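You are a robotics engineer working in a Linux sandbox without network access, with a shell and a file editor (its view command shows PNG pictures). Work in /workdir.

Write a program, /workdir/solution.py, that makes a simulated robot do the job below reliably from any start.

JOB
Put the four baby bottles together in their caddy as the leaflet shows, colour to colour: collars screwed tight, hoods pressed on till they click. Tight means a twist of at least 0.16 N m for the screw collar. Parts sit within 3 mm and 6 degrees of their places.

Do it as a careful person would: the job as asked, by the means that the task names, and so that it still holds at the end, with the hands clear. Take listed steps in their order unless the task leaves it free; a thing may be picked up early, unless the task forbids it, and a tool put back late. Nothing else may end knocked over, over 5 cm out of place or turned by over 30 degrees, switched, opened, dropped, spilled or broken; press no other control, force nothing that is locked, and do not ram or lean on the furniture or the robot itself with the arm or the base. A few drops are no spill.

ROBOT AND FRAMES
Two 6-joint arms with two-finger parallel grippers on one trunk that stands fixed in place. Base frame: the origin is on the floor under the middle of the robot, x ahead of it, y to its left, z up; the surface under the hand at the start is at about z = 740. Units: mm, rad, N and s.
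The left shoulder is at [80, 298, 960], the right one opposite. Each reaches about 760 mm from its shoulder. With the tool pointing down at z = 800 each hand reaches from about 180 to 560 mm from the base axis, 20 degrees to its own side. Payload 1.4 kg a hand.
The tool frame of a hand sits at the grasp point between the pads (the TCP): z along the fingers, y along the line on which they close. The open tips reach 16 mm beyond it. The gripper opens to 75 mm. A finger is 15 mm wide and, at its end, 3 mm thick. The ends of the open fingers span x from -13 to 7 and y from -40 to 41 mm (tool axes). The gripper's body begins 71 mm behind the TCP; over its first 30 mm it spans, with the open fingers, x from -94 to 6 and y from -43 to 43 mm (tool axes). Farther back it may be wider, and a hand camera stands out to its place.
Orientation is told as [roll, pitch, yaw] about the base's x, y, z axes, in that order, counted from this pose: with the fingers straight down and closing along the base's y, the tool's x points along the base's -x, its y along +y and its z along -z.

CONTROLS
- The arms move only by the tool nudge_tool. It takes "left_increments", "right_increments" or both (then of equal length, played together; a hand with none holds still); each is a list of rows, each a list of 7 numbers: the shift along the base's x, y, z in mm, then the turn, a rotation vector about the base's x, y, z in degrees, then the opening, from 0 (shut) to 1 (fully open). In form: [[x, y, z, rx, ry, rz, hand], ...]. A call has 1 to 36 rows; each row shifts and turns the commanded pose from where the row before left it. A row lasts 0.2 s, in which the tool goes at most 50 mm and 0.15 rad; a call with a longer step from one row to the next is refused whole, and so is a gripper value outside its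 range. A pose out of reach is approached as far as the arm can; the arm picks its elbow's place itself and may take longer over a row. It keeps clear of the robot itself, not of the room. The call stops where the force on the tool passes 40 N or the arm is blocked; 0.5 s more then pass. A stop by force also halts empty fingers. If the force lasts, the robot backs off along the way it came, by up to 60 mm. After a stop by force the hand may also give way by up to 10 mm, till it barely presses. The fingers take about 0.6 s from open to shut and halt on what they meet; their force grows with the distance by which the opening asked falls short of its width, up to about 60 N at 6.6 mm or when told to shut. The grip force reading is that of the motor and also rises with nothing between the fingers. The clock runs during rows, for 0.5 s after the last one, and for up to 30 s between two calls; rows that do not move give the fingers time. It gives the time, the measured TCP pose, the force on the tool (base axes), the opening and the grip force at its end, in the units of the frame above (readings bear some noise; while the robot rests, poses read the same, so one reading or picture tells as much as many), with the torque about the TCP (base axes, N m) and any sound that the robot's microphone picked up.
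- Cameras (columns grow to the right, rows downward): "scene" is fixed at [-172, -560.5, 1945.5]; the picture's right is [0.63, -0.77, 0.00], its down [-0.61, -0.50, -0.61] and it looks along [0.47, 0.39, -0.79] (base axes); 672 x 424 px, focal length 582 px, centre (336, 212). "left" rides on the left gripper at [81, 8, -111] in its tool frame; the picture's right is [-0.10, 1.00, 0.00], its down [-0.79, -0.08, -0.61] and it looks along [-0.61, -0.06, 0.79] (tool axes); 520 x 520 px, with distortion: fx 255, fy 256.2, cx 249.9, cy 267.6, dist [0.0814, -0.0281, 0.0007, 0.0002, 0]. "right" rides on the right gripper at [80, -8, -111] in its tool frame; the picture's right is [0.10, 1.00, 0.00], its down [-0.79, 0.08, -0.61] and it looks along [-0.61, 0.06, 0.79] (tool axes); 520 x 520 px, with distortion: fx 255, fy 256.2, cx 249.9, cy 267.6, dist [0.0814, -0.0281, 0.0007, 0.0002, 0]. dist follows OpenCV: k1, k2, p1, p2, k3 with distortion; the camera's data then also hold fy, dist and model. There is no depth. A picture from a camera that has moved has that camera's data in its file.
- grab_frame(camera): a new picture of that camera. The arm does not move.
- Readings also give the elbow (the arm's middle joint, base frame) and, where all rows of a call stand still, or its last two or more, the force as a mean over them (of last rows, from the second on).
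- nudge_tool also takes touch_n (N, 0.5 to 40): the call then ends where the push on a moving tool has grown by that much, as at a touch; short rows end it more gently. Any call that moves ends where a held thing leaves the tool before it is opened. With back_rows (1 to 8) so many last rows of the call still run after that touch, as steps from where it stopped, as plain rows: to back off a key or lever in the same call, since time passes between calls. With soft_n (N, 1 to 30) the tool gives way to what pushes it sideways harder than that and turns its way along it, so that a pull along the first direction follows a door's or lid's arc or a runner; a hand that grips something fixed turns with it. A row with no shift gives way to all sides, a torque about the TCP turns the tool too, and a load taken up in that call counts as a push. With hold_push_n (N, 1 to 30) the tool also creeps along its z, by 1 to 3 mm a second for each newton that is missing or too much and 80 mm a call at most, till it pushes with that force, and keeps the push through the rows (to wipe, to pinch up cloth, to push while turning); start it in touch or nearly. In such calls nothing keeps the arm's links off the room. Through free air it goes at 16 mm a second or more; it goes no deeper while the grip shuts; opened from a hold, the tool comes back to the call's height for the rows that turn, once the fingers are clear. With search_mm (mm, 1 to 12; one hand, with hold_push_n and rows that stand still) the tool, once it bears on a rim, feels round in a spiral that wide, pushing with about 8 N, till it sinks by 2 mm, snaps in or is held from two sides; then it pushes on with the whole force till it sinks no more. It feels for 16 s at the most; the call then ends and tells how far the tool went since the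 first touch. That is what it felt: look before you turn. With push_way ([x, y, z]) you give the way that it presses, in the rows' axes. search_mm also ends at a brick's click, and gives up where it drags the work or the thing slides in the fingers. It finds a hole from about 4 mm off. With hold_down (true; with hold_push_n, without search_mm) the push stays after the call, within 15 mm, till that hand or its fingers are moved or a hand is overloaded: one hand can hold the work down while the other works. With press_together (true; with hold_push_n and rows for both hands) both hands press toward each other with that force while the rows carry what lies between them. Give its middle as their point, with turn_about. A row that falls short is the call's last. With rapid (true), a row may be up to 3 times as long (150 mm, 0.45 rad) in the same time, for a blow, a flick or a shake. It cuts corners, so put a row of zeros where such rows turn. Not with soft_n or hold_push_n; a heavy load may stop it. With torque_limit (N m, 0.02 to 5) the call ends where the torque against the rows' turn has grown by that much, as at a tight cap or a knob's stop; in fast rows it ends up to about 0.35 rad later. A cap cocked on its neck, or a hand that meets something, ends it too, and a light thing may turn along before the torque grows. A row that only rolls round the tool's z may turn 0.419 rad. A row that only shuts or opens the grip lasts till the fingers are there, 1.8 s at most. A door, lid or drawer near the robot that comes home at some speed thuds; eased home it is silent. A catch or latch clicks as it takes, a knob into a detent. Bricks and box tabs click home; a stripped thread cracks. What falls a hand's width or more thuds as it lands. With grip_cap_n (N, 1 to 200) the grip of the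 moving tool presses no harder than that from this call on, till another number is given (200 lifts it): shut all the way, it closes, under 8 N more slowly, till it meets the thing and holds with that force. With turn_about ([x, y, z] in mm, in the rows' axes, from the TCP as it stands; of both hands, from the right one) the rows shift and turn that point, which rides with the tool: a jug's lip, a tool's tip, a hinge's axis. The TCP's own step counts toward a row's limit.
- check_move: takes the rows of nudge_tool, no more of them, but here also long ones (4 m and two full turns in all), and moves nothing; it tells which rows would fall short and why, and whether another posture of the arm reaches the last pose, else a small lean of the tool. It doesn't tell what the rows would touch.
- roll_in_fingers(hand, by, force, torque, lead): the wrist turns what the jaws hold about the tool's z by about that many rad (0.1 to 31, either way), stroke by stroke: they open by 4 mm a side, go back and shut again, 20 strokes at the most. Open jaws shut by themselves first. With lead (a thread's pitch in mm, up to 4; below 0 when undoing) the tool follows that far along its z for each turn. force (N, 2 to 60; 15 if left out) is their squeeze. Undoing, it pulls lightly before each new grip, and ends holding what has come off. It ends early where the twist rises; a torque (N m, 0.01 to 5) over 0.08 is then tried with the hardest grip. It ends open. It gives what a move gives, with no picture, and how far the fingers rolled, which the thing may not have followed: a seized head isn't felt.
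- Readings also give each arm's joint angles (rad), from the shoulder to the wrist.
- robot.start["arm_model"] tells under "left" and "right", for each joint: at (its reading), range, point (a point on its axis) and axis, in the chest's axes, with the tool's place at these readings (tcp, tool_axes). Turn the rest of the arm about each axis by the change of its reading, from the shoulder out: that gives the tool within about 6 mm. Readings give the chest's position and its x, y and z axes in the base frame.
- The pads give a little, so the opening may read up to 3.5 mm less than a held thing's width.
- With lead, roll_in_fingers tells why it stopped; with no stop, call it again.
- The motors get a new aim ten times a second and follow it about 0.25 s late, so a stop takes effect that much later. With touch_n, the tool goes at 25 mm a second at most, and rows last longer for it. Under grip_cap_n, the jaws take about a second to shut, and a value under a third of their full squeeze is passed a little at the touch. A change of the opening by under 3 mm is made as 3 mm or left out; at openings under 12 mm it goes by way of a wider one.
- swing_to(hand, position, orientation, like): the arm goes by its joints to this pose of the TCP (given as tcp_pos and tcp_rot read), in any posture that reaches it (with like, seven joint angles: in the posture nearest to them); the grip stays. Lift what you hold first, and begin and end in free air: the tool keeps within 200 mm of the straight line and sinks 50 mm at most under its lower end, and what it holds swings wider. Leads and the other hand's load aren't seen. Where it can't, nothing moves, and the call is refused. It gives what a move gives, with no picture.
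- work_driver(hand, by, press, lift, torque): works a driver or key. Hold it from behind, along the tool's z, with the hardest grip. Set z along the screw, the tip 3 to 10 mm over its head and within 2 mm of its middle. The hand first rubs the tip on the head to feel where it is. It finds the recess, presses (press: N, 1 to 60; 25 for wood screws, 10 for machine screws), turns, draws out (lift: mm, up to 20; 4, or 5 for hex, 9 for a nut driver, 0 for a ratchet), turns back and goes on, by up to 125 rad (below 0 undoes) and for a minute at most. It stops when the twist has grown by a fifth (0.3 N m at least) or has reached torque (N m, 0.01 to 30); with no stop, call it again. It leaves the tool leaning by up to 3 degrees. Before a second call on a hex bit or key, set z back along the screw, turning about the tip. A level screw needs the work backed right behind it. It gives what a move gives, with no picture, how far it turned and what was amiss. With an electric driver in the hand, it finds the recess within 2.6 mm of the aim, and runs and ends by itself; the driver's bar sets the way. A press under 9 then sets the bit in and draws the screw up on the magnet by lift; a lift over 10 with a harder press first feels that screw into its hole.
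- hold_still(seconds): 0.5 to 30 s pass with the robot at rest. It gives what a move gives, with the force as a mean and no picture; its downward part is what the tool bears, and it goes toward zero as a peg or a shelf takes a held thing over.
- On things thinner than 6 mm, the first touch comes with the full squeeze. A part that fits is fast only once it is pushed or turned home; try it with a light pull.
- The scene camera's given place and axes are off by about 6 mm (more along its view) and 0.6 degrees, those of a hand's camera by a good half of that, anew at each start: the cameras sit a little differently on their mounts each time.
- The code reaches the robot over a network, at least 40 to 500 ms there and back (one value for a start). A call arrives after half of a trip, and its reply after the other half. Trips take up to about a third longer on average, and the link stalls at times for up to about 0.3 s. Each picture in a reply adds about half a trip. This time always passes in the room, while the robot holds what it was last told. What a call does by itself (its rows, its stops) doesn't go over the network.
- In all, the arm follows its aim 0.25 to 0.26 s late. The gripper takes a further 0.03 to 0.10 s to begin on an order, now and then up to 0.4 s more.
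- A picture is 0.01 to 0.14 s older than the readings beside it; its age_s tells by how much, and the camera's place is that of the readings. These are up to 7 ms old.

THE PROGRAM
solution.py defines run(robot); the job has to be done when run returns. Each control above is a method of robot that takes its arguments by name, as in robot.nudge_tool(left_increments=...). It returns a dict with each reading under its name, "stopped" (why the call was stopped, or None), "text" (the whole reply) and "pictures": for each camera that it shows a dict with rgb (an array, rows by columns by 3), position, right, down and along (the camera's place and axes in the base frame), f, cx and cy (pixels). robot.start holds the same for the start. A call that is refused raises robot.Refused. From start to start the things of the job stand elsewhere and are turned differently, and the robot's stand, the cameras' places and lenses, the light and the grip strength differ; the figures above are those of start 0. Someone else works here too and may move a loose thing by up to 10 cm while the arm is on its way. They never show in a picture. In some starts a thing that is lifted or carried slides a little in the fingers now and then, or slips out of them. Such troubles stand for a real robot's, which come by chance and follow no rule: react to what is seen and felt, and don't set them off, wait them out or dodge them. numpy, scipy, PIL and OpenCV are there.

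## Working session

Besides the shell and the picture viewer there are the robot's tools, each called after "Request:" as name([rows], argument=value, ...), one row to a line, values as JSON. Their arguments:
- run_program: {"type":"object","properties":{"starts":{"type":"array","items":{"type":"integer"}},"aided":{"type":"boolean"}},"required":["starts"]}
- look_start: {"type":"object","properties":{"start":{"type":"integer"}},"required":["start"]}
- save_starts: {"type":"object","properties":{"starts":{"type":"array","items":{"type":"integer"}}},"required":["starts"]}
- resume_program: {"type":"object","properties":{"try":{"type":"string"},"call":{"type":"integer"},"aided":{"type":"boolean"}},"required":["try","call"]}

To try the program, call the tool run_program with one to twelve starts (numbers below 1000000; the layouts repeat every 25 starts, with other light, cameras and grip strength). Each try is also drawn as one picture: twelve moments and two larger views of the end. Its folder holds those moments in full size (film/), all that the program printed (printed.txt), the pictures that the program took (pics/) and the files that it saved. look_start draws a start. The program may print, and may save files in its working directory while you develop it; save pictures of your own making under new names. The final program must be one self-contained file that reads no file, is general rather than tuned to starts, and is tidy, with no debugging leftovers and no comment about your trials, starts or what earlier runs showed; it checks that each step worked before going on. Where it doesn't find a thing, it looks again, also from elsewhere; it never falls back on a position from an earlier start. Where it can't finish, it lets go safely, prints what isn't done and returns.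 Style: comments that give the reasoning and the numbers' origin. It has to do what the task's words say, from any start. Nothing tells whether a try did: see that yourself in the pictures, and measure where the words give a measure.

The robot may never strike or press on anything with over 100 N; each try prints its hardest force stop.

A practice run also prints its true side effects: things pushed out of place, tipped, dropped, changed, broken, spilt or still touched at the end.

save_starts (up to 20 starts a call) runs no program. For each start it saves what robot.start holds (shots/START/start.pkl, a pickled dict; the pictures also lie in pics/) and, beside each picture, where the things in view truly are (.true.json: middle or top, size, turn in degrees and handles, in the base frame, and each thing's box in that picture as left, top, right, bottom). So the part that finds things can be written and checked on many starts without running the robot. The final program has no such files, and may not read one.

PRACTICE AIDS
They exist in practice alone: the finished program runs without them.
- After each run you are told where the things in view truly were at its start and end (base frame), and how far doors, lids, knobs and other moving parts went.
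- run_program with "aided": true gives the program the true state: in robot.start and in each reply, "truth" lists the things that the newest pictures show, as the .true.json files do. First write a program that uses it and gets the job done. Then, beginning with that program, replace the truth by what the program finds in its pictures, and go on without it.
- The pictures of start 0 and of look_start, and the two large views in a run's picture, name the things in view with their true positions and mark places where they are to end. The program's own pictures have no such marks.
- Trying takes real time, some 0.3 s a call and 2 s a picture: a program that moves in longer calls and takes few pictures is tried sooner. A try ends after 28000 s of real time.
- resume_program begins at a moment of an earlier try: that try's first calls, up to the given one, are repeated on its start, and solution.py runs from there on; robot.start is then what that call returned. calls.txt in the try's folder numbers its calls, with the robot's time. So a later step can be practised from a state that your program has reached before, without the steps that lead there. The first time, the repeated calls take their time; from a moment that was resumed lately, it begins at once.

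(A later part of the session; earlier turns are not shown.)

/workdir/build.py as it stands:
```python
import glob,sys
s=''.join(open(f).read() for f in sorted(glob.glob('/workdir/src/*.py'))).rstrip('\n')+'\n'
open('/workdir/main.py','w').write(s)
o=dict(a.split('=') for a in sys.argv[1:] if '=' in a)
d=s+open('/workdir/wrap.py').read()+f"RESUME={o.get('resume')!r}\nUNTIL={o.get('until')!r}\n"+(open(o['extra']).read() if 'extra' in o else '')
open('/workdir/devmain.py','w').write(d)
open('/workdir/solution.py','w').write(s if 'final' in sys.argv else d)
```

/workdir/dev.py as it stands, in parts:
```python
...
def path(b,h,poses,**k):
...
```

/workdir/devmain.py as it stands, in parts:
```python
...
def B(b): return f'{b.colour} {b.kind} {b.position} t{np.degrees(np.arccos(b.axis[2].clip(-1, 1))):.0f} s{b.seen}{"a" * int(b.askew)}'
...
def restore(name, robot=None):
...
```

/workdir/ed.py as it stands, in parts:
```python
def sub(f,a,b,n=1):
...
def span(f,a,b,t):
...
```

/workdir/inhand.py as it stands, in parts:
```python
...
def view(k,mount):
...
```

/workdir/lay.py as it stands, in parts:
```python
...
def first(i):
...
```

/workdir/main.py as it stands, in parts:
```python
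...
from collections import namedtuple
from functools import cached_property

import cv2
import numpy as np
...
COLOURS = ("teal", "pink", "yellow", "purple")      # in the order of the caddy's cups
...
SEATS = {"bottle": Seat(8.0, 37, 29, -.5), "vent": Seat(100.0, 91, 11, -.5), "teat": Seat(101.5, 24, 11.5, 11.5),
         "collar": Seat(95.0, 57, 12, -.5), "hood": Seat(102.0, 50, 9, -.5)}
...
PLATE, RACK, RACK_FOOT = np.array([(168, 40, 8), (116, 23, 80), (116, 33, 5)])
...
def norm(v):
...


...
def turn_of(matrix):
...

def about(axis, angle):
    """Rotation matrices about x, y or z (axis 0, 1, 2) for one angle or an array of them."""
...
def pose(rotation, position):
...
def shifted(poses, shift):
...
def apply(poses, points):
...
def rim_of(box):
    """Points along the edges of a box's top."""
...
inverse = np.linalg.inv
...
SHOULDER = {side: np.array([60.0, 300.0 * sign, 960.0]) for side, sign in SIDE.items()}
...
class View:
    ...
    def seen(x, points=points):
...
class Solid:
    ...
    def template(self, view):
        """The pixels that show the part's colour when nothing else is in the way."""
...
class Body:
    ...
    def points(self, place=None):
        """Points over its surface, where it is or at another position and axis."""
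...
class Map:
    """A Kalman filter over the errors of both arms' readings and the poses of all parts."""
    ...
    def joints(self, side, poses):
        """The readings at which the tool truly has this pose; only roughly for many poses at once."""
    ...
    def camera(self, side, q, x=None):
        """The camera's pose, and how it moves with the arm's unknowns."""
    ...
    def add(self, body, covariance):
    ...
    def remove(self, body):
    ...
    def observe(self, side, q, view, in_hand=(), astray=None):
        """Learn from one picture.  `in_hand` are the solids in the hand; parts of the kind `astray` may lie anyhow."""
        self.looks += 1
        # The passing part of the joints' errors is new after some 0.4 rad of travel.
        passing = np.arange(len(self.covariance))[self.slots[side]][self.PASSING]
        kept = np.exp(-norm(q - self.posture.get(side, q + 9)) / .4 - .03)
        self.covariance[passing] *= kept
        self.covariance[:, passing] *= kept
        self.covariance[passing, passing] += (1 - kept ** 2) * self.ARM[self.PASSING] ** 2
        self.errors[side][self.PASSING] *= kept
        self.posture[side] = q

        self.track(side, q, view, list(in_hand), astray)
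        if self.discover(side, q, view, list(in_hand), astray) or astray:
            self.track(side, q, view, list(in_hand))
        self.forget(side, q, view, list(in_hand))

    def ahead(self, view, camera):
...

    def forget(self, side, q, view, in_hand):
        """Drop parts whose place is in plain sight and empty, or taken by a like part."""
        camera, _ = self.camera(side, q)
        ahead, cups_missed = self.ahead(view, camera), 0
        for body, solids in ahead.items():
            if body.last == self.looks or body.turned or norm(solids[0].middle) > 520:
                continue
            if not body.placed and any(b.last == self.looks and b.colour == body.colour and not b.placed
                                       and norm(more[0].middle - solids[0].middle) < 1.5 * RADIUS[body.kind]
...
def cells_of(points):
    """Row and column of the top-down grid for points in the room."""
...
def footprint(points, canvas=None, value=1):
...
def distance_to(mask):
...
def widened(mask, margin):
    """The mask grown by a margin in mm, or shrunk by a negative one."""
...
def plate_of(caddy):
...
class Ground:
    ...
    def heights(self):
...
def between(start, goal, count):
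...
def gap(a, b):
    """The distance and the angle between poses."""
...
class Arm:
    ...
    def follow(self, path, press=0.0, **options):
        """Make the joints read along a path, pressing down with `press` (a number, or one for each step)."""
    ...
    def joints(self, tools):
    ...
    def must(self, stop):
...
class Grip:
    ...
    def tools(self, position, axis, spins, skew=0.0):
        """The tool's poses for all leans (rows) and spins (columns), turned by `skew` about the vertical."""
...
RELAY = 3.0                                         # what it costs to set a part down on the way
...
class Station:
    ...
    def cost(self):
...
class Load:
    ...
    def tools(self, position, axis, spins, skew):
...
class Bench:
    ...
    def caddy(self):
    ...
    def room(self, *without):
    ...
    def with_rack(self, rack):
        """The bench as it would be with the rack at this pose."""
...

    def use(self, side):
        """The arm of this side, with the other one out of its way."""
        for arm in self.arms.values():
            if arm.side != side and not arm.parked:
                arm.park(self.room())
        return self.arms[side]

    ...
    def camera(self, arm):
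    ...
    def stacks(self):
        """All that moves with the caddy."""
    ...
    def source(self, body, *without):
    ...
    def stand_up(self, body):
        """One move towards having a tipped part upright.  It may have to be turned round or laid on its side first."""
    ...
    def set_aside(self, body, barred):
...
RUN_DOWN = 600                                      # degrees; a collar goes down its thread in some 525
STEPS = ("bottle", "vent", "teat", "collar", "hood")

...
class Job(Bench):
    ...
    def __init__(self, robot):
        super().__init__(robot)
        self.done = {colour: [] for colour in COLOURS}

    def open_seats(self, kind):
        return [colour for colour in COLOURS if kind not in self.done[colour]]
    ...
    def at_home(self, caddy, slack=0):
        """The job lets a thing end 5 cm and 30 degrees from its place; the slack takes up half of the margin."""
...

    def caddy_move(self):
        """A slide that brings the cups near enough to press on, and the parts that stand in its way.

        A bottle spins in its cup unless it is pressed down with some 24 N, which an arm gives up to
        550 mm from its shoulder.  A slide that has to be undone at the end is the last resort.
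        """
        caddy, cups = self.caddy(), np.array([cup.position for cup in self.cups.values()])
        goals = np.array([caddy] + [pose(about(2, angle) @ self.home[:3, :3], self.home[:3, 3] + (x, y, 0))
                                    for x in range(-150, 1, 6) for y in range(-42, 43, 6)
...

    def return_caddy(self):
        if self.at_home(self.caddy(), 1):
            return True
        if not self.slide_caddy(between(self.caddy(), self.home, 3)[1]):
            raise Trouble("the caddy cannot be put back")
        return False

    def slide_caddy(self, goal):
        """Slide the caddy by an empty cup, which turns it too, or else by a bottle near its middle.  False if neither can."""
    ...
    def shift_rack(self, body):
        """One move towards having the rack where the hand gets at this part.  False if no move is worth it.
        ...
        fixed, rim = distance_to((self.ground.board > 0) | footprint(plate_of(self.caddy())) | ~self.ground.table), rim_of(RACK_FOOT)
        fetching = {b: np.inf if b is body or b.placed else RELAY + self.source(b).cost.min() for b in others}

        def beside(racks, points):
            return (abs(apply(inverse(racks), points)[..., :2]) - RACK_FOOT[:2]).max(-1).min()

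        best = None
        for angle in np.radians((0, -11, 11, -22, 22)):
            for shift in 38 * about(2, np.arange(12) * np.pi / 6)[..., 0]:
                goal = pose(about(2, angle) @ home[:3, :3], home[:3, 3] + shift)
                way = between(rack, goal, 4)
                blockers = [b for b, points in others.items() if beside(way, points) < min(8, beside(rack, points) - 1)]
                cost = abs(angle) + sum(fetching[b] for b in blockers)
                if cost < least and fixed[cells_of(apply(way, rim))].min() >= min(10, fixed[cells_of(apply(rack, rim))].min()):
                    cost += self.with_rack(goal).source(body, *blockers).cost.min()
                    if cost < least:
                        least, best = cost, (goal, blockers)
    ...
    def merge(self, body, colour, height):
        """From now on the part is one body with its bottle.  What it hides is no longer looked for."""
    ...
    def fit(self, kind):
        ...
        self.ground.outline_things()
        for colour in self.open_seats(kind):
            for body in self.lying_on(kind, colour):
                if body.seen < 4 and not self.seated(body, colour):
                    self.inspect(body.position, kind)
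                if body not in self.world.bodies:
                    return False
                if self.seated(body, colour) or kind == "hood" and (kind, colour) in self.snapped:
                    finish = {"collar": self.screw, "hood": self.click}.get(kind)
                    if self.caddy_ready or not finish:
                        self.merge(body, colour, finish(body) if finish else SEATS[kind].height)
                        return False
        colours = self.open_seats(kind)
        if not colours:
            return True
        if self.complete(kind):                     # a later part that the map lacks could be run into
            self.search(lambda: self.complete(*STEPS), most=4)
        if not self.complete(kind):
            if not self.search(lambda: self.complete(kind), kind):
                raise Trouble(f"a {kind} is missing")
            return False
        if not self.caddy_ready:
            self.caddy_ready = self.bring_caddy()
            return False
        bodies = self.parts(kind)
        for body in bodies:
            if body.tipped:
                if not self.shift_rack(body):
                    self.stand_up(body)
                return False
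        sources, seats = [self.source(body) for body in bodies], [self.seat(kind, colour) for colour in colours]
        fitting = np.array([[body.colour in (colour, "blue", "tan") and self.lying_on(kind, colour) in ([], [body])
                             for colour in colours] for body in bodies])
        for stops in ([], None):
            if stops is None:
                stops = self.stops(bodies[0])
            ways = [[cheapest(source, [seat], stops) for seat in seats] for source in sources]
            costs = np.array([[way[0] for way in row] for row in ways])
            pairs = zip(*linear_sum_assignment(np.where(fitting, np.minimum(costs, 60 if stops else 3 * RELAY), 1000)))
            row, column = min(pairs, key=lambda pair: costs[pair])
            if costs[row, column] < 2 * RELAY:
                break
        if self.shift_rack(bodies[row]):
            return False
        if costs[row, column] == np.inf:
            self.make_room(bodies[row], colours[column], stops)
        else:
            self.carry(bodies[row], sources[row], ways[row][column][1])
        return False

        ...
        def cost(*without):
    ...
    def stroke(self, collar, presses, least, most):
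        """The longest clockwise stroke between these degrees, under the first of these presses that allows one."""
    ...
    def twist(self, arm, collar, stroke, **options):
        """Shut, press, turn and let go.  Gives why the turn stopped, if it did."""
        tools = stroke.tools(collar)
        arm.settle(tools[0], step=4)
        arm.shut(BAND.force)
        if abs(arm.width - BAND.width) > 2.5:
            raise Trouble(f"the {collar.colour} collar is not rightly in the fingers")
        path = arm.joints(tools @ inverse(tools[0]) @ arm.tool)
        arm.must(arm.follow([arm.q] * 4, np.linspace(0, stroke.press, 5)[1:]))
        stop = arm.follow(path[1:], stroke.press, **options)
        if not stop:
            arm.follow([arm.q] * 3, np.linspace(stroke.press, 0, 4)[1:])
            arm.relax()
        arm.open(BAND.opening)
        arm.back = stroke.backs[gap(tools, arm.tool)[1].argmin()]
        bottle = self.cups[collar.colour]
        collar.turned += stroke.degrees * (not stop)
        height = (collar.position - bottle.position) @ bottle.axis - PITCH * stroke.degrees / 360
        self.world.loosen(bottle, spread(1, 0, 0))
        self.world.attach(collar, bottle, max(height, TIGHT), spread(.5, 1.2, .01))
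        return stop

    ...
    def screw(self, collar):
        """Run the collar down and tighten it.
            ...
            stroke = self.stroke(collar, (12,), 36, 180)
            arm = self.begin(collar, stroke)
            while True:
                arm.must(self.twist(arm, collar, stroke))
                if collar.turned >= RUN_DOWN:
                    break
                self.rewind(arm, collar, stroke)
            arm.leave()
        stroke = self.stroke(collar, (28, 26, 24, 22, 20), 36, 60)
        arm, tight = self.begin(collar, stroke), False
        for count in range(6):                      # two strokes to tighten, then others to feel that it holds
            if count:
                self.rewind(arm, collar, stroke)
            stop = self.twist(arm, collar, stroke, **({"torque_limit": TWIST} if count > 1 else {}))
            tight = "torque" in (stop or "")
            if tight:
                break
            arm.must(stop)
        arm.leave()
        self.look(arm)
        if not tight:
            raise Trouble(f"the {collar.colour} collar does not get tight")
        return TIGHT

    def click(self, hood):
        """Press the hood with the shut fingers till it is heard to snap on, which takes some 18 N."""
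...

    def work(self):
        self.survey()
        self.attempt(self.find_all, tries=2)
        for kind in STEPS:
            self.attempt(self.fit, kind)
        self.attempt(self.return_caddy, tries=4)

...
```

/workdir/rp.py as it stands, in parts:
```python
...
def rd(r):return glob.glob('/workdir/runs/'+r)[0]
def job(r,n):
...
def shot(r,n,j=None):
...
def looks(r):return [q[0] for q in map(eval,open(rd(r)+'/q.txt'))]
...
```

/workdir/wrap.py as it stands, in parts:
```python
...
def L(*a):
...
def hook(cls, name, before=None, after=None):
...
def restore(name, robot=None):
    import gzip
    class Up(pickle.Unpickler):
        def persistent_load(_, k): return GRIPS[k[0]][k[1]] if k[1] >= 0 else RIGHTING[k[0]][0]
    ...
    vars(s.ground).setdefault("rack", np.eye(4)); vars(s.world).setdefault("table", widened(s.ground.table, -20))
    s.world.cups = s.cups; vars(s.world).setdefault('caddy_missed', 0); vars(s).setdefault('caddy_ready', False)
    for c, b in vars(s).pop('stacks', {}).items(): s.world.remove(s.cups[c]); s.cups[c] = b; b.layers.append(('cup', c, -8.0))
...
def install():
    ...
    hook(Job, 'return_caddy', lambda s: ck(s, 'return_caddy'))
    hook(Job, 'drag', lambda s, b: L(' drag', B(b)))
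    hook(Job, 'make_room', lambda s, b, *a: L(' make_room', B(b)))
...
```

```bash
cd /workdir && cat src/4_room.py
```

```text
# --------------------------------------------------------------------------- free space

CELL, CORNER, CELLS = 2.5, np.array([100.0, -720.0]), (340, 576)


def cells_of(points):
    """Row and column of the top-down grid for points in the room."""
    index = np.rint((points[..., :2] - CORNER) / CELL).astype(int)
    return np.clip(index[..., 0], 0, CELLS[0] - 1), np.clip(index[..., 1], 0, CELLS[1] - 1)


def footprint(points, canvas=None, value=1):
    canvas = np.zeros(CELLS, np.uint8) if canvas is None else canvas
    fill(canvas, ((points[..., :2] - CORNER) / CELL).reshape(-1, 2)[:, ::-1], value)
    return canvas


def distance_to(mask):
    return np.minimum(cv2.distanceTransform(1 - mask.astype(np.uint8), cv2.DIST_L2, 5), 1000) * CELL


def widened(mask, margin):
    """The mask grown by a margin in mm, or shrunk by a negative one."""
    return distance_to(mask) <= margin if margin > 0 else distance_to(mask == 0) > -margin


def caddy_pose(cups):
    """The caddy's middle and heading (its x runs along the cups), from the cups' positions."""
    way = (np.arange(4) - 1.5) @ cups
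    return pose(about(2, np.arctan2(way[1], way[0])), np.r_[cups.mean(0)[:2], TABLE])


def plate_of(caddy):
    return apply(caddy, CORNERS * PLATE)


def rings_of(layers, position, axis, count=16):
    """For each solid of a body, the points of its profile's circles."""
    angles = np.linspace(0, 2 * np.pi, count, endpoint=False)
    for solid in solids_of(layers, position, axis):
        radius, height = solid.profile[1:-1].T[..., None]
        yield apply(solid.pose, np.stack([radius * np.cos(angles), radius * np.sin(angles), height + 0 * angles], -1))


class Ground:
    """The white things on the table that are no parts: the drying rack and the leaflet's board.

    A cell is clear of them once bare wood has been seen through it, at the table's level or at
    the level of the rack's top.
    """

    def __init__(self):
        self.points = np.stack(np.meshgrid(*(CORNER[i] + CELL * np.arange(CELLS[i]) for i in (0, 1)), indexing="ij"), -1)
        self.wood, self.pale = np.zeros((2, 2) + CELLS, bool)
        self.plates = np.zeros(CELLS, np.uint8)     # wherever the caddy's white base has stood
        self.table = np.ones(CELLS, bool)
        self.board = np.full(CELLS, 110, np.uint8)  # heights; till the table is known, a bottle may stand anywhere
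        self.rack = np.eye(4)                       # its pose; inside the robot's stand till it is seen

    def carve(self, view, camera, solids):
        covered = view.blank()
        for solid in solids:
            solid.paint(view, covered)
        usable = 1 - grow(covered, 3)
        wood, pale = (1 - grow(1 - view.wood, 1)) & usable, view.pale & usable
        for level, height in enumerate((3, RACK[2] - 8)):
            rows, columns = np.nonzero(self.table & ~self.wood[0] & ~self.wood[level])
            points = apply(inverse(camera), np.c_[self.points[rows, columns], np.full(len(rows), TABLE + height)])
            pixels = view.project(points)
            seen = view.shows(pixels) & (points[:, 2] > 30) & (norm(points) < 650)
            x, y = np.rint(pixels[seen]).astype(int).T
            self.wood[level, rows[seen], columns[seen]] |= wood[y, x] > 0
            self.pale[level, rows[seen], columns[seen]] |= pale[y, x] > 0

    def outline_table(self):
        _, labels, stats, _ = cv2.connectedComponentsWithStats(widened(self.wood[0], -15).astype(np.uint8))
        self.table = widened(footprint(self.points[labels == 1 + stats[1:, cv2.CC_STAT_AREA].argmax()]), 5)

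    def outline_things(self):
        white = self.pale[0] & ~self.wood[0] & self.table & ~widened(self.plates, 8)
        solid = widened(widened(white, 8), -8)
        # Only the board is over 110 mm across.  It faces the robot and leans back by some 40 degrees.
        board = solid & widened(widened(solid, -55), 80)
        depth = np.cumsum(widened(board, 3), 0) * CELL
        self.board = (np.minimum(24 * np.ceil(1.5 * depth / 24), 240) * (depth > 0)).astype(np.uint8)
        frame = widened(widened(white & ~self.wood[1] & ~board, -7), 7)
        if frame.any():
            self.fit_rack(frame, ~self.wood[0])

    def heights(self):
        heights = self.board.copy()
        for box in RACK_FOOT, RACK:
            footprint(apply(self.rack, CORNERS * box), heights, int(box[2]))
        return heights

    def fit_rack(self, frame, foot):
        """Lay the rack over the cells that its frame and its foot may cover.  What sticks out is left aside."""
        _, labels, stats, _ = cv2.connectedComponentsWithStats(widened(frame, 8).astype(np.uint8))
        inside = frame & (labels == 1 + stats[1:, cv2.CC_STAT_AREA].argmax())
        for _ in range(6):
            points = self.points[inside]
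            way = np.linalg.eigh(np.cov(points.T))[1][:, 1]
            way = way if way @ self.rack[:2, 0] >= 0 else -way
            self.rack = pose(about(2, np.arctan2(way[1], way[0])), np.r_[points.mean(0), TABLE])
            inside = foot & (footprint(apply(self.rack, CORNERS * (RACK_FOOT + 4))) > 0)

    def forget_rack(self):
        """The rack has moved, by 10 cm at the most: what was seen round it no longer holds."""
        near = widened(footprint(apply(self.rack, CORNERS * RACK_FOOT)), 105) & ~widened(self.board > 0, 10)
        self.wood[:, near] = self.pale[:, near] = False

    def off_rack(self, points):
        """The shortest level shifts from the rack's frame to these points."""
        own = apply(inverse(self.rack), points) * (1, 1, 0)
        return (own - own.clip(-RACK, RACK)) @ self.rack[:3, :3].T


def hand_points(side, width):
    """Points over the hand's surface (tool axes), the finger tips' first, and how many those are.

    The sizes are measured in the other hand's pictures.  A finger's back flares out to the body's width.
    """
    fingers = []
    for z in (16, 8, 0, -9, -18, -27, -35, -41, -46, -50, -60):
        back = np.interp(z, (-50, -41, -30, -10, 16), (-92, -60, -44, -24, -7.5))
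        thick = np.interp(z, (-52, -15, 16), (22, 6, 3))
        for sign in (-1, 1):
            fingers += [(x, sign * (width / 2 + thick), z) for x in np.linspace(back, 7.5, 3 if z > -30 else 4)]
            fingers += [(x, sign * width / 2, z) for x in (back, 7.5)]
    body = [(x, y, z) for x in (-94, -69, -44, -19, 6) for y in (-43, -14, 14, 43) for z in (-71, -101)]
    wrist = [(-44 + r * np.cos(a), r * np.sin(a), z) for r, z in ((36, -130), (42, -160), (42, -195))
             for a in np.arange(8) * np.pi / 4]
    camera = apply(MOUNT[side], np.array([(x, y, z) for x in (-18, 0, 18) for y in (-18, 18) for z in (1, -24)], float))
    points = np.vstack([fingers, body, wrist, camera, [(45, 0, -125), (15, 0, -125)]])
    return points, np.argmax(points[:, 2] < -30)


def wrist_points(side, postures):
    """Points over the two motors behind the wrist's centre and the end of the forearm."""
    _, axes, points = chain(side, postures)
    x, y = SIDE[side] * axes[..., 4, :], axes[..., 3, :]
    motors = [(a, b, c) for a in (38, 69, 100) for b in (-30, 0, 30) for c in (-30, 30)]
    motors += [(a, b, c) for a in (-30, 40) for b in (-36, 36) for c in (44, 74, 104)]
    back = unit(points[..., 2, :] - points[..., 3, :])
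    forearm = [(a, b, 32) for a in (40, 80, 120) for b in (-32, 0, 32)]
    return np.concatenate([apply(pose(np.stack([x, y, cross(x, y)], -1), points[..., 4, :]), np.array(motors, float)),
                           apply(pose(np.stack([back, y, cross(y, back)], -1), points[..., 3, :]), np.array(forearm, float))], -2)


class Room:
    """The distance to the nearest obstacle, up to FAR, for any point over the table."""

    FAR, LAYER = 30, 3.0

    def __init__(self, world, fixed, bodies, caddy, shunned):
        self.world, self.shunned = world, shunned
        pieces = [(np.array([(x, y) for x in (0, 135) for y in (-190, 190)]), 220)]     # the robot's trunk
        if caddy is not None:
            pieces.append((plate_of(caddy), PLATE[2]))
        for body in bodies:
            for rings in rings_of(body.layers, body.position, body.axis):
                pieces += [(pair, pair[..., 2].max() - TABLE) for pair in map(np.vstack, zip(rings, rings[1:]))]
        drawn = np.zeros(CELLS, np.uint8)
        for points, top in sorted(pieces, key=lambda piece: piece[1]):
            footprint(points, drawn, int(np.clip(4 * round(top / 4), 4, 252)))
        self.heights = np.maximum(fixed, drawn)
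        levels = np.flatnonzero(np.bincount(self.heights.ravel()))[1:]
        beside = [np.minimum(distance_to(self.heights >= level), self.FAR).astype(np.uint8) for level in levels]
        self.field = np.full((int((240 + self.FAR) / self.LAYER) + 2,) + CELLS, self.FAR, np.uint8)
        for index, layer in enumerate(self.field):
            for level, distance in zip(levels, beside):
                above = max(index * self.LAYER - level, 0)
                if above < self.FAR:
                    np.minimum(layer, cv2.LUT(distance, np.hypot(np.arange(256), above).clip(0, 255).astype(np.uint8)), layer)
                if above == 0:
                    break

    def distance(self, points):
        layer = np.clip(np.rint((points[..., 2] - TABLE) / self.LAYER).astype(int), 0, len(self.field) - 1)
        return self.field[(layer, *cells_of(points))].astype(float)

    def clearance(self, side, postures, width, load=None):
        """The least distance from the hand, its load and the wrist to anything, in each posture."""
        points, tips = hand_points(side, width)
        points = apply(self.world.tool(side, postures), points if load is None else np.vstack([points, load]))
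        errors = self.world.errors[side]
        wrist = apply(self.world.ends(side, errors)[0], wrist_points(side, postures + self.world.rough_error(errors)))
        points = np.concatenate([points, wrist], -2)
        height = points[..., 2] - TABLE
        height[..., :tips] *= 4                     # the tips have to work 3 mm over the table
        least = np.minimum(self.distance(points), height).min(-1)
        # The robot keeps five balls round the hand out of a box round its stand (fitted to check_move's
        # answers).  It goes by its aim, which lies up to 9 mm from the readings.
        core = apply(chain(side, postures)[0], np.array([(0, 0, 0), (-44, 0, -85), (-90, 0, -85), (80, 0, -110), -WRIST]))
        barred = norm(np.maximum(abs(core) - (165, 406, 848), 0)) < np.add((15, 75, 46, 18, 40), 9)
        return np.where(barred.any(-1), -1, least)
```

```bash
cd /workdir && cat lay.py; cat tmp/i5.py; cat ed.py
```

```text
from rp import *
RUNS={**{i:f'044_start{i}' for i in range(8)},**{i:f'052_start{i}' for i in (8,9,11,13,20)},**{i:f'053_start{i}' for i in (10,12,14,15,16,17,18,19,21,22,23,24)}}
def first(i):
    r=RUNS[i];n=[int(l.split()[0]) for l in open(rd(r)+'/log.txt') if '== fit' in l][0]
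    j=job(r,n);return j
from lay import *
from multiprocessing import Pool
def go(i):
    j=first(i);out=[]
    loose=[b for b in j.world.bodies if not b.placed and b.seen>=2]
    for b in loose:
        c=j.source(b,*loose).cost.min()
        if c>1.5:out.append(f'{b.kind} {b.position[:2].round()} r{min(norm((b.position-s)[:2]) for s in SHOULDER.values()):.0f} rk{norm(j.ground.off_rack(b.position[None])[0]):.0f} c{c:.1f}')
    return f'{i} n{len(loose)} '+'; '.join(out)
with Pool(2) as p:print('\n'.join(p.map(go,range(25))))
def sub(f,a,b,n=1):
    f=f if '.' in str(f) else __import__('glob').glob('/workdir/src/%s_*.py'%f)[0]
    s=open(f).read(); assert s.count(a)>=1,(f,a); open(f,'w').write(s.replace(a,b) if n==0 else s.replace(a,b,n))
def span(f,a,b,t):
    "replace from a up to (not incl.) b"
    f=f if '.' in str(f) else __import__('glob').glob('/workdir/src/%s_*.py'%f)[0]
    s=open(f).read();i=s.index(a);j=s.index(b,i+1) if b else len(s);open(f,'w').write(s[:i]+t+s[j:])
```

```bash
cd /workdir && cat > tmp/m3.py <<'E'
from lay import *
from multiprocessing import Pool
def go(i):
    j=first(i);out=[]
    goal,_=j.caddy_move();mv=goal@inverse(j.caddy())
    for c in j.cups.values():c.position=apply(mv,c.position[None])[0]
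    loose=[b for b in j.world.bodies if not b.placed and b.seen>=2]
    now={b:j.source(b,*loose).cost.min() for b in loose}
    for kind in STEPS[:-1]:
        for col,c in j.cups.items():
            c.layers=c.layers+[(kind,col,8+(SEATS[kind].height if kind!='bottle' else 0))]
        nxt=STEPS[STEPS.index(kind)+1]
        for b in loose:
            if b.kind==nxt:
                c=j.source(b,*loose).cost.min()
                if c>2.5 and c>now[b]+1:out.append(f'{b.kind} {b.position[:2].round()} r{min(norm((b.position-s)[:2]) for s in SHOULDER.values()):.0f} {now[b]:.1f}->{c:.1f}')
    far=max(min(norm((b.position-s)[:2]) for s in SHOULDER.values()) for b in loose)
    return f'{i} far{far:.0f} '+'; '.join(out)
with Pool(2) as p:print('\n'.join(p.map(go,range(25))))
E
time ./py tmp/m3.py
```

```text
multiprocessing.pool.RemoteTraceback: 
"""
Traceback (most recent call last):
  File "/workdir/tmp/m3.py", line 4, in go
    j=first(i);out=[]
  File "/workdir/tmp/lay.py", line 5, in first
    j=job(r,n);j.fixed=j.ground.heights();return j
  File "/workdir/rp.py", line 7, in job
    return restore(max(f for f in glob.glob(rd(r)+'/ck*.pk') if int(f[-7:-3])<=n))
  File "/workdir/devmain.py", line 2792, in restore
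    if 'board' not in vars(s.ground): s.ground.outline_things(); s.rack_home = s.ground.rack; s.rack_lost = False
                                      ~~~~~~~~~~~~~~~~~~~~~~~^^
  File "/workdir/devmain.py", line 1168, in outline_things
    self.fit_rack(frame, ~self.wood[0])
    ~~~~~~~~~~~~~^^^^^^^^^^^^^^^^^^^^^^
  File "/workdir/devmain.py", line 1183, in fit_rack
    way = way if way @ self.rack[:2, 0] >= 0 else -way
                       ^^^^^^^^^
AttributeError: 'Ground' object has no attribute 'rack'
"""

The above exception was the direct cause of the following exception:

Traceback (most recent call last):
  File "/workdir/tmp/m3.py", line 19, in <module>
    with Pool(2) as p:print('\n'.join(p.map(go,range(25))))
                                      ~~~~~^^^^^^^^^^^^^^
AttributeError: 'Ground' object has no attribute 'rack'

real	0m42.251s
user	1m18.599s
sys	0m0.250s
```

```bash
cd /workdir && rm tmp/lay.py && python3 - <<'E'
from ed import *
sub('wrap.py',"    if 'board' not in vars(s.ground)","    vars(s.ground).setdefault('rack', np.eye(4))\n    if 'board' not in vars(s.ground)")
E
python3 build.py >/dev/null; time ./py tmp/m3.py
```

```text
0 far702 
1 far687 
2 far703 
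3 far592 
4 far592 
5 far678 
6 far647 
7 far662 
8 far642 
9 far658 
10 far678 
11 far652 
12 far626 
13 far685 
14 far675 
15 far742 
16 far705 
17 far689 
18 far616 
19 far593 
20 far662 
21 far682 
22 far671 
23 far672 
24 far696 
real	1m0.145s
user	1m55.350s
sys	0m0.255s
```

```bash
cd /workdir && W=150 ./lg 056_start24 0 494 'caddy|approach .* teat|TROUBLE' | head -30; cat > tmp/m4.py <<'E'
from lay import *
j=job('056_start24',494)
print([B(b) for b in j.world.bodies])
j0=job('056_start24',44);print([B(b) for b in j0.loose('teat')])
b=[b for b in j.loose('teat')][0];print(B(b),j.source(b).cost.min(),j.source(b,*j.stacks()).cost.min(),j.with_rack(np.eye(4)).source(b).cost.min(),j.ground.rack[:3,3])
h=j.room().heights;im=cv2.applyColorMap((h*1.5).clip(0,255).astype(np.uint8),cv2.COLORMAP_VIRIDIS)[::-1,::-1]
cv2.imwrite('tmp/a.png',cv2.resize(im,None,fx=2,fy=2,interpolation=0))
E
./py tmp/m4.py
```

```text
 44 94 == caddy [584.4 56.] [538, 562, 597, 574]
 44 94 approach right tan teat [483.8 -79.7 740.] t0 s10 q [50. 104. 112. 82. 155. -2.]
 68 143 == caddy [584.3 55.5] [538, 563, 597, 573]
 68 143 slide_caddy [542.4 62.] -112.0
 82 174 find_caddy
 85 178 caddy [542.8 63.3] -111.0 home [42.2 20.5]
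 85 178 == caddy [542.8 63.3] [540, 535, 543, 505]
 248 526 TROUBLE the blue vent cannot be put there as it lies in the fingers
 415 981 approach right tan teat [387.2 -480.2 740.3] t0 s6 q [-51. 53. 209. 17. 157. 2.]
 449 1069 approach left tan teat [405.8 -38.7 740.4] t0 s50 q [79. 85. 151. 46. 177. 46.]
 470 1120 approach right tan teat [609.1 -440.1 740.9] t0 s16 q [-25. 99. 127. 32. 156. 2.]
['purple hood [458.07 469.86 739.55] t0 s16', 'pink hood [363.44 171.17 739.94] t0 s33', 'purple collar [427.71  55.09 739.99] t0 s67', 'tan teat [684.14 115.5  740.75] t1 s48', 'yellow collar [ 374.11 -136.95  740.23] t0 s31', 'pink collar [ 549.44 -168.06  740.38] t0 s70', 'teal hood [747.78 427.29 740.25] t0 s12', 'yellow hood [730.86 346.55 740.19] t0 s31', 'teal collar [ 493.57 -487.46  739.95] t0 s18', 'yellow bottle [529.66  24.63 747.89] t0 s53', 'teal bottle [588.44 176.91 747.82] t0 s35', 'purple bottle [500.39 -53.44 748.25] t1 s50', 'pink bottle [558.55 101.25 748.02] t0 s32', 'pink collar [363.53 171.21 740.03] t0 s4']
['tan teat [ 608.28 -438.52  740.38] t0 s5', 'tan teat [403.63 -37.3  740.17] t0 s7', 'tan teat [483.82 -79.69 739.97] t0 s10', 'tan teat [681.5  117.64 740.3 ] t0 s5']
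tan teat [684.14 115.5  740.75] t1 s48 inf 0.3586119944784008 inf [ 525.26 -329.22  740.  ]
```

```bash
cd /workdir && cat > tmp/m5.py <<'E'
from lay import *
j=first(24);goal,_=j.caddy_move();print(j.caddy()[:2,3],goal[:2,3],np.degrees(turn_of(goal[:3,:3])[2]),np.degrees(turn_of(j.caddy()[:3,:3])[2]))
print([B(b) for b in j.loose('teat')])
E
./py tmp/m5.py
```

```text
[583.83  55.1 ] [547.83  73.1 ] -110.26873277783037 -90.26873277783038
['tan teat [ 606.09 -439.63  741.11] t0 s5', 'tan teat [402.88 -37.74 740.53] t0 s7', 'tan teat [482.85 -80.34 740.19] t0 s10', 'tan teat [681.01 116.51 740.03] t0 s5']
```

View /workdir/tmp/a.png

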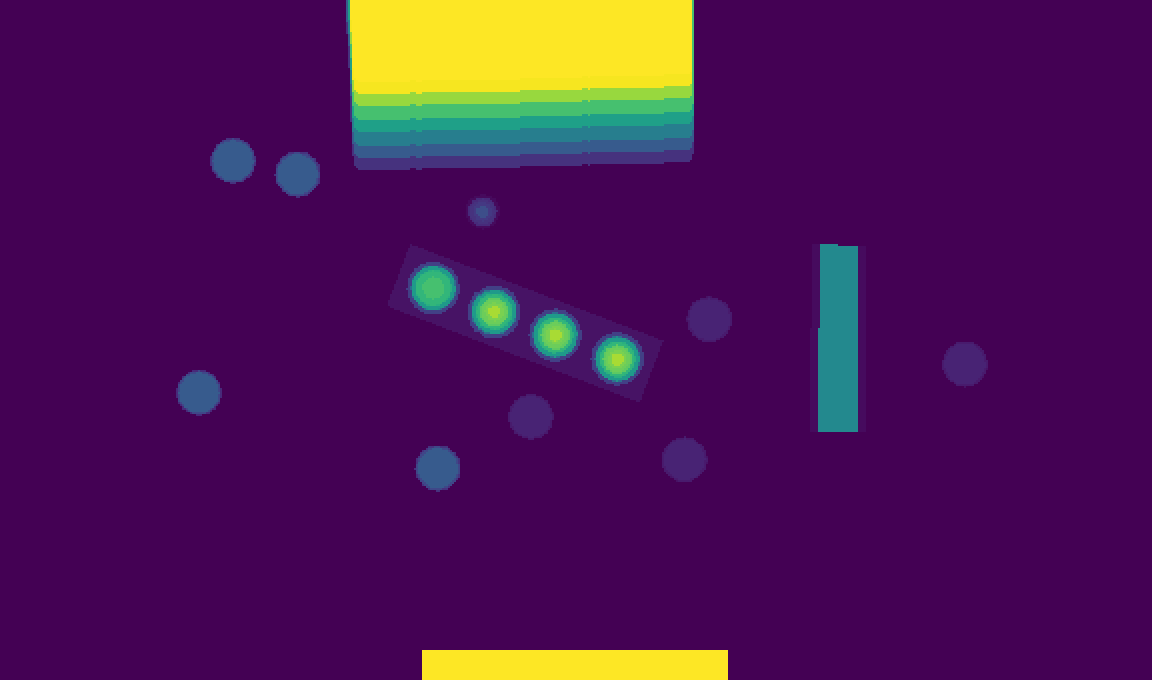

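```bash
cd /workdir && cp -r src src056 && python3 - <<'E'
from ed import *
# --- caddy
span(8,"    def caddy_move(self):","    def return_caddy",'''    def best_slide(self, goals, further=lambda goal, blockers: 0):
        """The best place for the caddy, of its own and these, and the parts that stand in its way there.

        A bottle spins in its cup unless it is pressed down with some 24 N, which an arm gives up to
        550 mm from its shoulder.  A slide that has to be undone at the end is the last resort.
        """
        caddy, cups = self.caddy(), np.array([cup.position for cup in self.cups.values()])
        goals = np.array([caddy, *goals])
        moved = apply(goals @ inverse(caddy), cups)
        far = np.min([norm(moved[..., :2] - shoulder[:2]) for shoulder in SHOULDER.values()], 0).max(1) + self.nearer
        slide = norm(moved - cups).max(1)
        stays = np.arange(len(goals)) == 0
        cost = (np.maximum(far[:, None] - (500, 535, 548), 0) @ (1, 2, 6) + .1 * slide + 20 * ~stays
                + 60 * ~self.at_home(goals, stays) + np.maximum(gap(goals, self.home)[0] - 45, 0))
        fixed, rim = distance_to((self.ground.heights() > 0) | ~self.ground.table), rim_of(PLATE)
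        others = {b: b.points() for b in self.world.bodies if b not in self.stacks()}
        best = cost[0] + further(caddy, []), caddy, []
        for index in np.argsort(cost[1:]) + 1:
            if cost[index] >= best[0]:
                break
            way = between(caddy, goals[index], 4)
            if fixed[cells_of(apply(way, rim))].min() < min(10, fixed[cells_of(apply(caddy, rim))].min()):
                continue
            blockers = [b for b, points in others.items()
                        if (abs(apply(inverse(way), points)[..., :2]) < PLATE[:2] + 8).all(-1).any()]
            total = cost[index] + sum(3 if b.kind == "bottle" else 8 for b in blockers)
            if total < best[0]:
                best = min(best, (total + further(goals[index], blockers), goals[index], blockers), key=lambda each: each[0])
        return best[1:]

    def move_caddy(self, goal, blockers):
        """Set aside one of the parts in the caddy's way, or else slide it.  False if nothing is moved."""
        if blockers:
            self.set_aside(min(blockers, key=lambda body: self.source(body).cost.min()), swept(self.caddy(), goal, 12))
            return True
        return not np.array_equal(goal, self.caddy()) and self.slide_caddy(goal)

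    def bring_caddy(self):
        """One move towards having the caddy near enough to press on.  True once no move is worth it."""
        goals = [pose(about(2, angle) @ self.home[:3, :3], self.home[:3, 3] + (x, y, 0))
                 for x in range(-150, 1, 6) for y in range(-42, 43, 6) for angle in np.radians(np.arange(-24, 25, 2))]
        return not self.move_caddy(*self.best_slide(goals))

    def shift_caddy(self, body):
        """One move towards getting a part out from behind the bottles.  False if no move is worth it."""
        def fetching(goal, blockers):
            return np.inf if body in blockers else 15 * self.with_caddy(goal).source(body, *blockers).cost.min()

        caddy, stacks = self.caddy(), self.stacks()
        if body in stacks or not self.source(body, *stacks).cost.min() + RELAY < self.source(body).cost.min():
            return False
        goal, blockers = self.best_slide(shifted(caddy, np.vstack([length * COMPASS for length in (35, 70, 110)])), fetching)
        if not self.move_caddy(goal, blockers):
            return False
        if not blockers:                            # at once, before the caddy is brought back
            self.set_aside(body, swept(caddy, self.caddy(), 40))
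        return True

''')
sub(8,"for shift in 38 * about(2, np.arange(12) * np.pi / 6)[..., 0]:","for shift in 38 * COMPASS:")
sub(8,"STEPS = (","COMPASS = about(2, np.arange(12) * np.pi / 6)[..., 0]\nSTEPS = (")
sub(4,"def rings_of(",'''def swept(start, goal, margin):
    """The cells that the caddy passes between two poses, with a margin."""
    return widened(footprint(np.vstack([plate_of(start), plate_of(goal)])), margin)


def rings_of(''')
sub(7,"    def use(self, side):",'''    def with_caddy(self, caddy):
        """The bench as it would be with the caddy at this pose."""
        bench, moved = copy.copy(self), {body: copy.copy(body) for body in self.stacks()}
        for body in moved.values():
            body.position = apply(caddy @ inverse(self.caddy()), body.position[None])[0]
        bench.world, bench.cups = copy.copy(self.world), {colour: moved[cup] for colour, cup in self.cups.items()}
        bench.world.bodies = [moved.get(body, body) for body in self.world.bodies]
        return bench

    def use(self, side):''')
sub(8,"                if not self.shift_rack(body):\n                    self.stand_up(body)","                if not (self.shift_rack(body) or self.shift_caddy(body)):\n                    self.stand_up(body)")
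sub(8,"        if self.shift_rack(bodies[row]):","        if self.shift_rack(bodies[row]) or self.shift_caddy(bodies[row]):")
sub(8,'''        self.done = {colour: [] for colour in COLOURS}
''','''        self.done = {colour: [] for colour in COLOURS}
        self.nearer = 0                             # mm; how much nearer than usual the cups are wanted
''')
span(8,'''                    finish = {"collar": self.screw''','''        colours = self.open_seats(kind)
        if not colours''','''                    if self.caddy_ready or kind not in ("collar", "hood"):
                        self.merge(body, colour, self.finish(body))
                        return False
''')
sub(8,"    def work(self):",'''    def finish(self, body):
        """Do what a part on its seat still needs.  Gives its height there."""
        if body.kind not in ("collar", "hood"):
            return SEATS[body.kind].height
        try:
            height = self.screw(body) if body.kind == "collar" else self.click(body)
        except Trouble:                             # a nearer caddy allows a harder press; three failures are worth a slide
            self.nearer, self.caddy_ready = self.nearer + 8, False
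            raise
        self.nearer = 0
        return height

    def work(self):''')
# --- press
sub(8,'''        path = arm.joints(tools @ inverse(tools[0]) @ arm.tool)
        arm.must(arm.follow([arm.q] * 4, np.linspace(0, stroke.press, 5)[1:]))
        stop = arm.follow(path[1:], stroke.press, **options)
''','''        path = arm.joints(tools @ inverse(tools[0]) @ arm.tool) - arm.q
        stop = arm.follow([arm.q] * 4, np.linspace(0, stroke.press, 5)[1:])
        # Counted from where the press has left the joints: the links give some 6 mm, which takes a tenth off it.
        stop = stop or arm.follow(arm.q + path[1:], stroke.press, **options)
''')
sub(8,"(28, 26, 24, 22, 20), 36, 60)","range(27, 19, -1), 36, 60)")
sub(8,'''                break
            arm.must(stop)
''','''                break
            if "blocked" in (stop or ""):           # the press was more than the arm can give here
                stroke.press -= 1.5
            else:
                arm.must(stop)
''')
sub('wrap.py',"s.world.cups = s.cups;","s.world.cups = s.cups; vars(s).setdefault('nearer', 0);")
sub('wrap.py',"    hook(Job, 'drag',","    hook(Job, 'shift_caddy', after=lambda s, r, b: r and L(' SHIFTED_CADDY', B(b)))\n    hook(Job, 'drag',")
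E
grep -h '!!' runs/0[45]*/log.txt | grep -i block | cut -c1-200 | head -3; cat tmp/x6.py | head -40; cat build.py
```

```text
 347    650   !! stopped in row 7 (right hand): the arm was blocked (hand on something outside); the commanded pose is now the measured one []
 310    722   !! stopped in row 13 (left hand): the arm was blocked (forearm on something outside); the commanded pose is now the measured one []
 326    762   !! stopped in row 7 (left hand): the arm was blocked (forearm on something outside); the commanded pose is now the measured one []
def tipping(s):
    for kind, tilts in (('bottle', (90, 70, 50)), ('teat', (85, 70)), ('collar', (125, 110)), ('hood', (99, 70))):
        def tip():
            for body in sorted(s.loose(kind), key=lambda b: s.source(b).cost.min()):
                for tilt in tilts:
                    source = s.source(body); cost, first = cheapest(source, s.stops(body, tilts=[tilt], count=4), [])
                    if cost < 8:
                        L('TIPPING', kind, tilt); s.carry(body, source, first); return True
            L('cannot tip', kind); return True
        def right():
            s.ground.outline_things(); ck(s, 'right', kind)
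            if not s.complete(kind):
                if not s.search(lambda: s.complete(kind), kind): raise Trouble('missing')
                return False
            for b in s.parts(kind):
                if b.tipped: s.stand_up(b); return False
            return True
        try: s.attempt(tip, tries=3); s.attempt(right, tries=4); print(kind, 'ok', P.n)
        except Trouble as t: print(kind, 'FAILED', P.n)
def racking(s, body):
    def step():
        s.ground.outline_things(); ck(s, 'rack')
        b = min(s.loose(body.kind), key=lambda b: norm(b.position - body.position))
        if s.shift_rack(b): return False
        source = s.source(b); cost, first = cheapest(source, s.stops(b, count=4), []); L('FETCH', B(b), cost)
        if cost < np.inf: s.carry(b, source, first)
        return True
    try: s.attempt(step, tries=4); print('rack ok', P.n)
    except Trouble: print('rack FAILED', P.n)
def experiment(s):
    s.survey(); s.attempt(s.find_all, tries=2)
    loose = [b for b in s.world.bodies if not b.placed]
    hard = [(s.source(b, *loose).cost.min(), b) for b in s.loose('vent') + s.loose('teat')]
    c, b = max(hard, key=lambda h: h[0])
    racking(s, b) if c > 3.5 else tipping(s)
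    raise KeyboardInterrupt
Job.work = experiment
import glob,sys
s=''.join(open(f).read() for f in sorted(glob.glob('/workdir/src/*.py'))).rstrip('\n')+'\n'
open('/workdir/main.py','w').write(s)
o=dict(a.split('=') for a in sys.argv[1:] if '=' in a)
d=s+open('/workdir/wrap.py').read()+f"RESUME={o.get('resume')!r}\nUNTIL={o.get('until')!r}\n"+(open(o['extra']).read() if 'extra' in o else '')
open('/workdir/devmain.py','w').write(d)
open('/workdir/solution.py','w').write(s if 'final' in sys.argv else d)
```

```bash
cd /workdir && python3 - <<'E'
from ed import *
sub(3,'''        self.forget(side, q, view, list(in_hand))
''','''        self.tell_apart(side, q, view)
        self.forget(side, q, view, list(in_hand))
''')
sub(3,'''    def forget(self, side, q, view, in_hand):''','''    def tell_apart(self, side, q, view):
        """Where one thing was taken for two kinds of part, keep the kind that covers more of its colour and less wood."""
        ahead = self.ahead(view, self.camera(side, q)[0])
        for pair in combinations([body for body in ahead if body.upright and not body.placed], 2):
            if pair[0].colour == pair[1].colour and pair[0].kind != pair[1].kind and norm(pair[0].position - pair[1].position) < 30:
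                shapes = np.array([ahead[body][0].template(view) for body in pair], int)
                fits = (shapes * (view.masks[pair[0].colour].astype(int) - view.wood)).sum((1, 2))
                if np.ptp(fits) > max(100, .15 * fits.max()):
                    self.remove(pair[fits.argmin()])

    def forget(self, side, q, view, in_hand):''')
sub(1,"from functools import cached_property\n","from functools import cached_property\nfrom itertools import combinations\n")
E
python3 build.py; cat > tmp/m6.py <<'E'
from rp import *
# list overlapping loose bodies in checkpoints of run 056, first appearance; then replay that stretch with the new rule
for s in (10,22,23,24,1,3,4,16,17):
    r=f'056_start{s}';F=sorted(glob.glob(rd(r)+'/ck*.pk'));seen=set();prev=None
    for f in F[::2]:
        j=restore(f);bs=[b for b in j.world.bodies if not b.placed]
        for a,b in combinations(bs,2):
            if norm(a.position-b.position)<30 and a.kind!='vent':
                k=(a.colour,a.kind,b.colour,b.kind)
                if k not in seen:seen.add(k);print(s,prev,f[-7:-3],B(a),'|',B(b))
        prev=f[-7:-3]
E
time ./py tmp/m6.py
```

```text
23 0036 0074 teal hood [399.88 273.98 739.83] t0 s8 | teal collar [399.89 273.85 740.09] t0 s1
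23 0679 0790 teal hood [399.82 275.19 739.65] t0 s45 | teal bottle [399.98 272.09 739.09] t0 s3
23 0679 0790 teal collar [399.9  274.99 739.79] t0 s10 | teal bottle [399.98 272.09 739.09] t0 s3
24 0327 0390 pink hood [363.07 170.76 740.1 ] t0 s25 | pink collar [363.18 170.72 740.19] t0 s3
1 0263 0323 purple hood [424.01 215.02 740.01] t0 s27 | purple collar [423.91 215.15 740.04] t0 s3
1 0323 0372 purple hood [424.12 215.18 739.97] t0 s30 | purple bottle [422.66 213.29 739.8 ] t0 s2
1 0323 0372 purple collar [423.95 215.22 740.06] t0 s6 | purple bottle [422.66 213.29 739.8 ] t0 s2
4 0036 0064 yellow hood [593.03 319.23 739.74] t0 s9 | yellow collar [592.6  319.1  740.09] t0 s1
4 0358 0422 purple collar [ 293.3  -315.89  739.7 ] t0 s6 | purple hood [ 293.28 -314.26  739.88] t0 s1
4 0913 1040 pink hood [317.98 369.54 740.03] t0 s29 | pink collar [318.08 369.45 740.18] t0 s2
real	0m1.331s
user	0m1.256s
sys	0m0.060s
```

```bash
cd /workdir && cat > tmp/m7.py <<'E'
from rp import *
from multiprocessing import Pool
f=Map.tell_apart
def go(a):
    s,n0,n1=a;r=f'056_start{s}';j=job(r,n0);out=[]
    def g(w,*x):
        before=list(w.bodies);f(w,*x)
        for b in before:
            if b not in w.bodies:out.append(f'{n}:-{b.colour} {b.kind} s{b.seen}')
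    Map.tell_apart=g
    for n in looks(r):
        if n0<n<=n1:
            h,q,w,v=shot(r,n,j);v.in_rack=inverse(j.ground.rack)@j.world.camera(h,q)[0];j.world.observe(h,q,v)
    left=[(B(a),B(b)) for a,b in combinations([b for b in j.world.bodies if not b.placed],2) if norm(a.position-b.position)<30 and a.kind!='vent']
    return f'{a} {out} left {left}'
with Pool(2) as p:print('\n'.join(p.map(go,[(1,263,372),(23,36,74),(23,679,790),(24,327,390),(4,36,64),(4,358,422),(4,913,1040)])))
E
time ./py tmp/m7.py
```

```text
(1, 263, 372) ['303:-purple collar s3', '358:-purple collar s3'] left []
(23, 36, 74) [] left [('teal hood [399.5  274.35 739.81] t0 s8', 'teal collar [399.5  274.23 740.09] t0 s1')]
(23, 679, 790) ['681:-teal collar s10', '790:-teal bottle s3'] left []
(24, 327, 390) ['383:-pink collar s2'] left []
(4, 36, 64) ['64:-yellow collar s1'] left []
(4, 358, 422) ['373:-yellow collar s6', '394:-purple collar s6'] left []
(4, 913, 1040) ['916:-yellow collar s12', '1025:-pink collar s2'] left []
real	0m7.770s
user	0m13.597s
sys	0m0.148s
```

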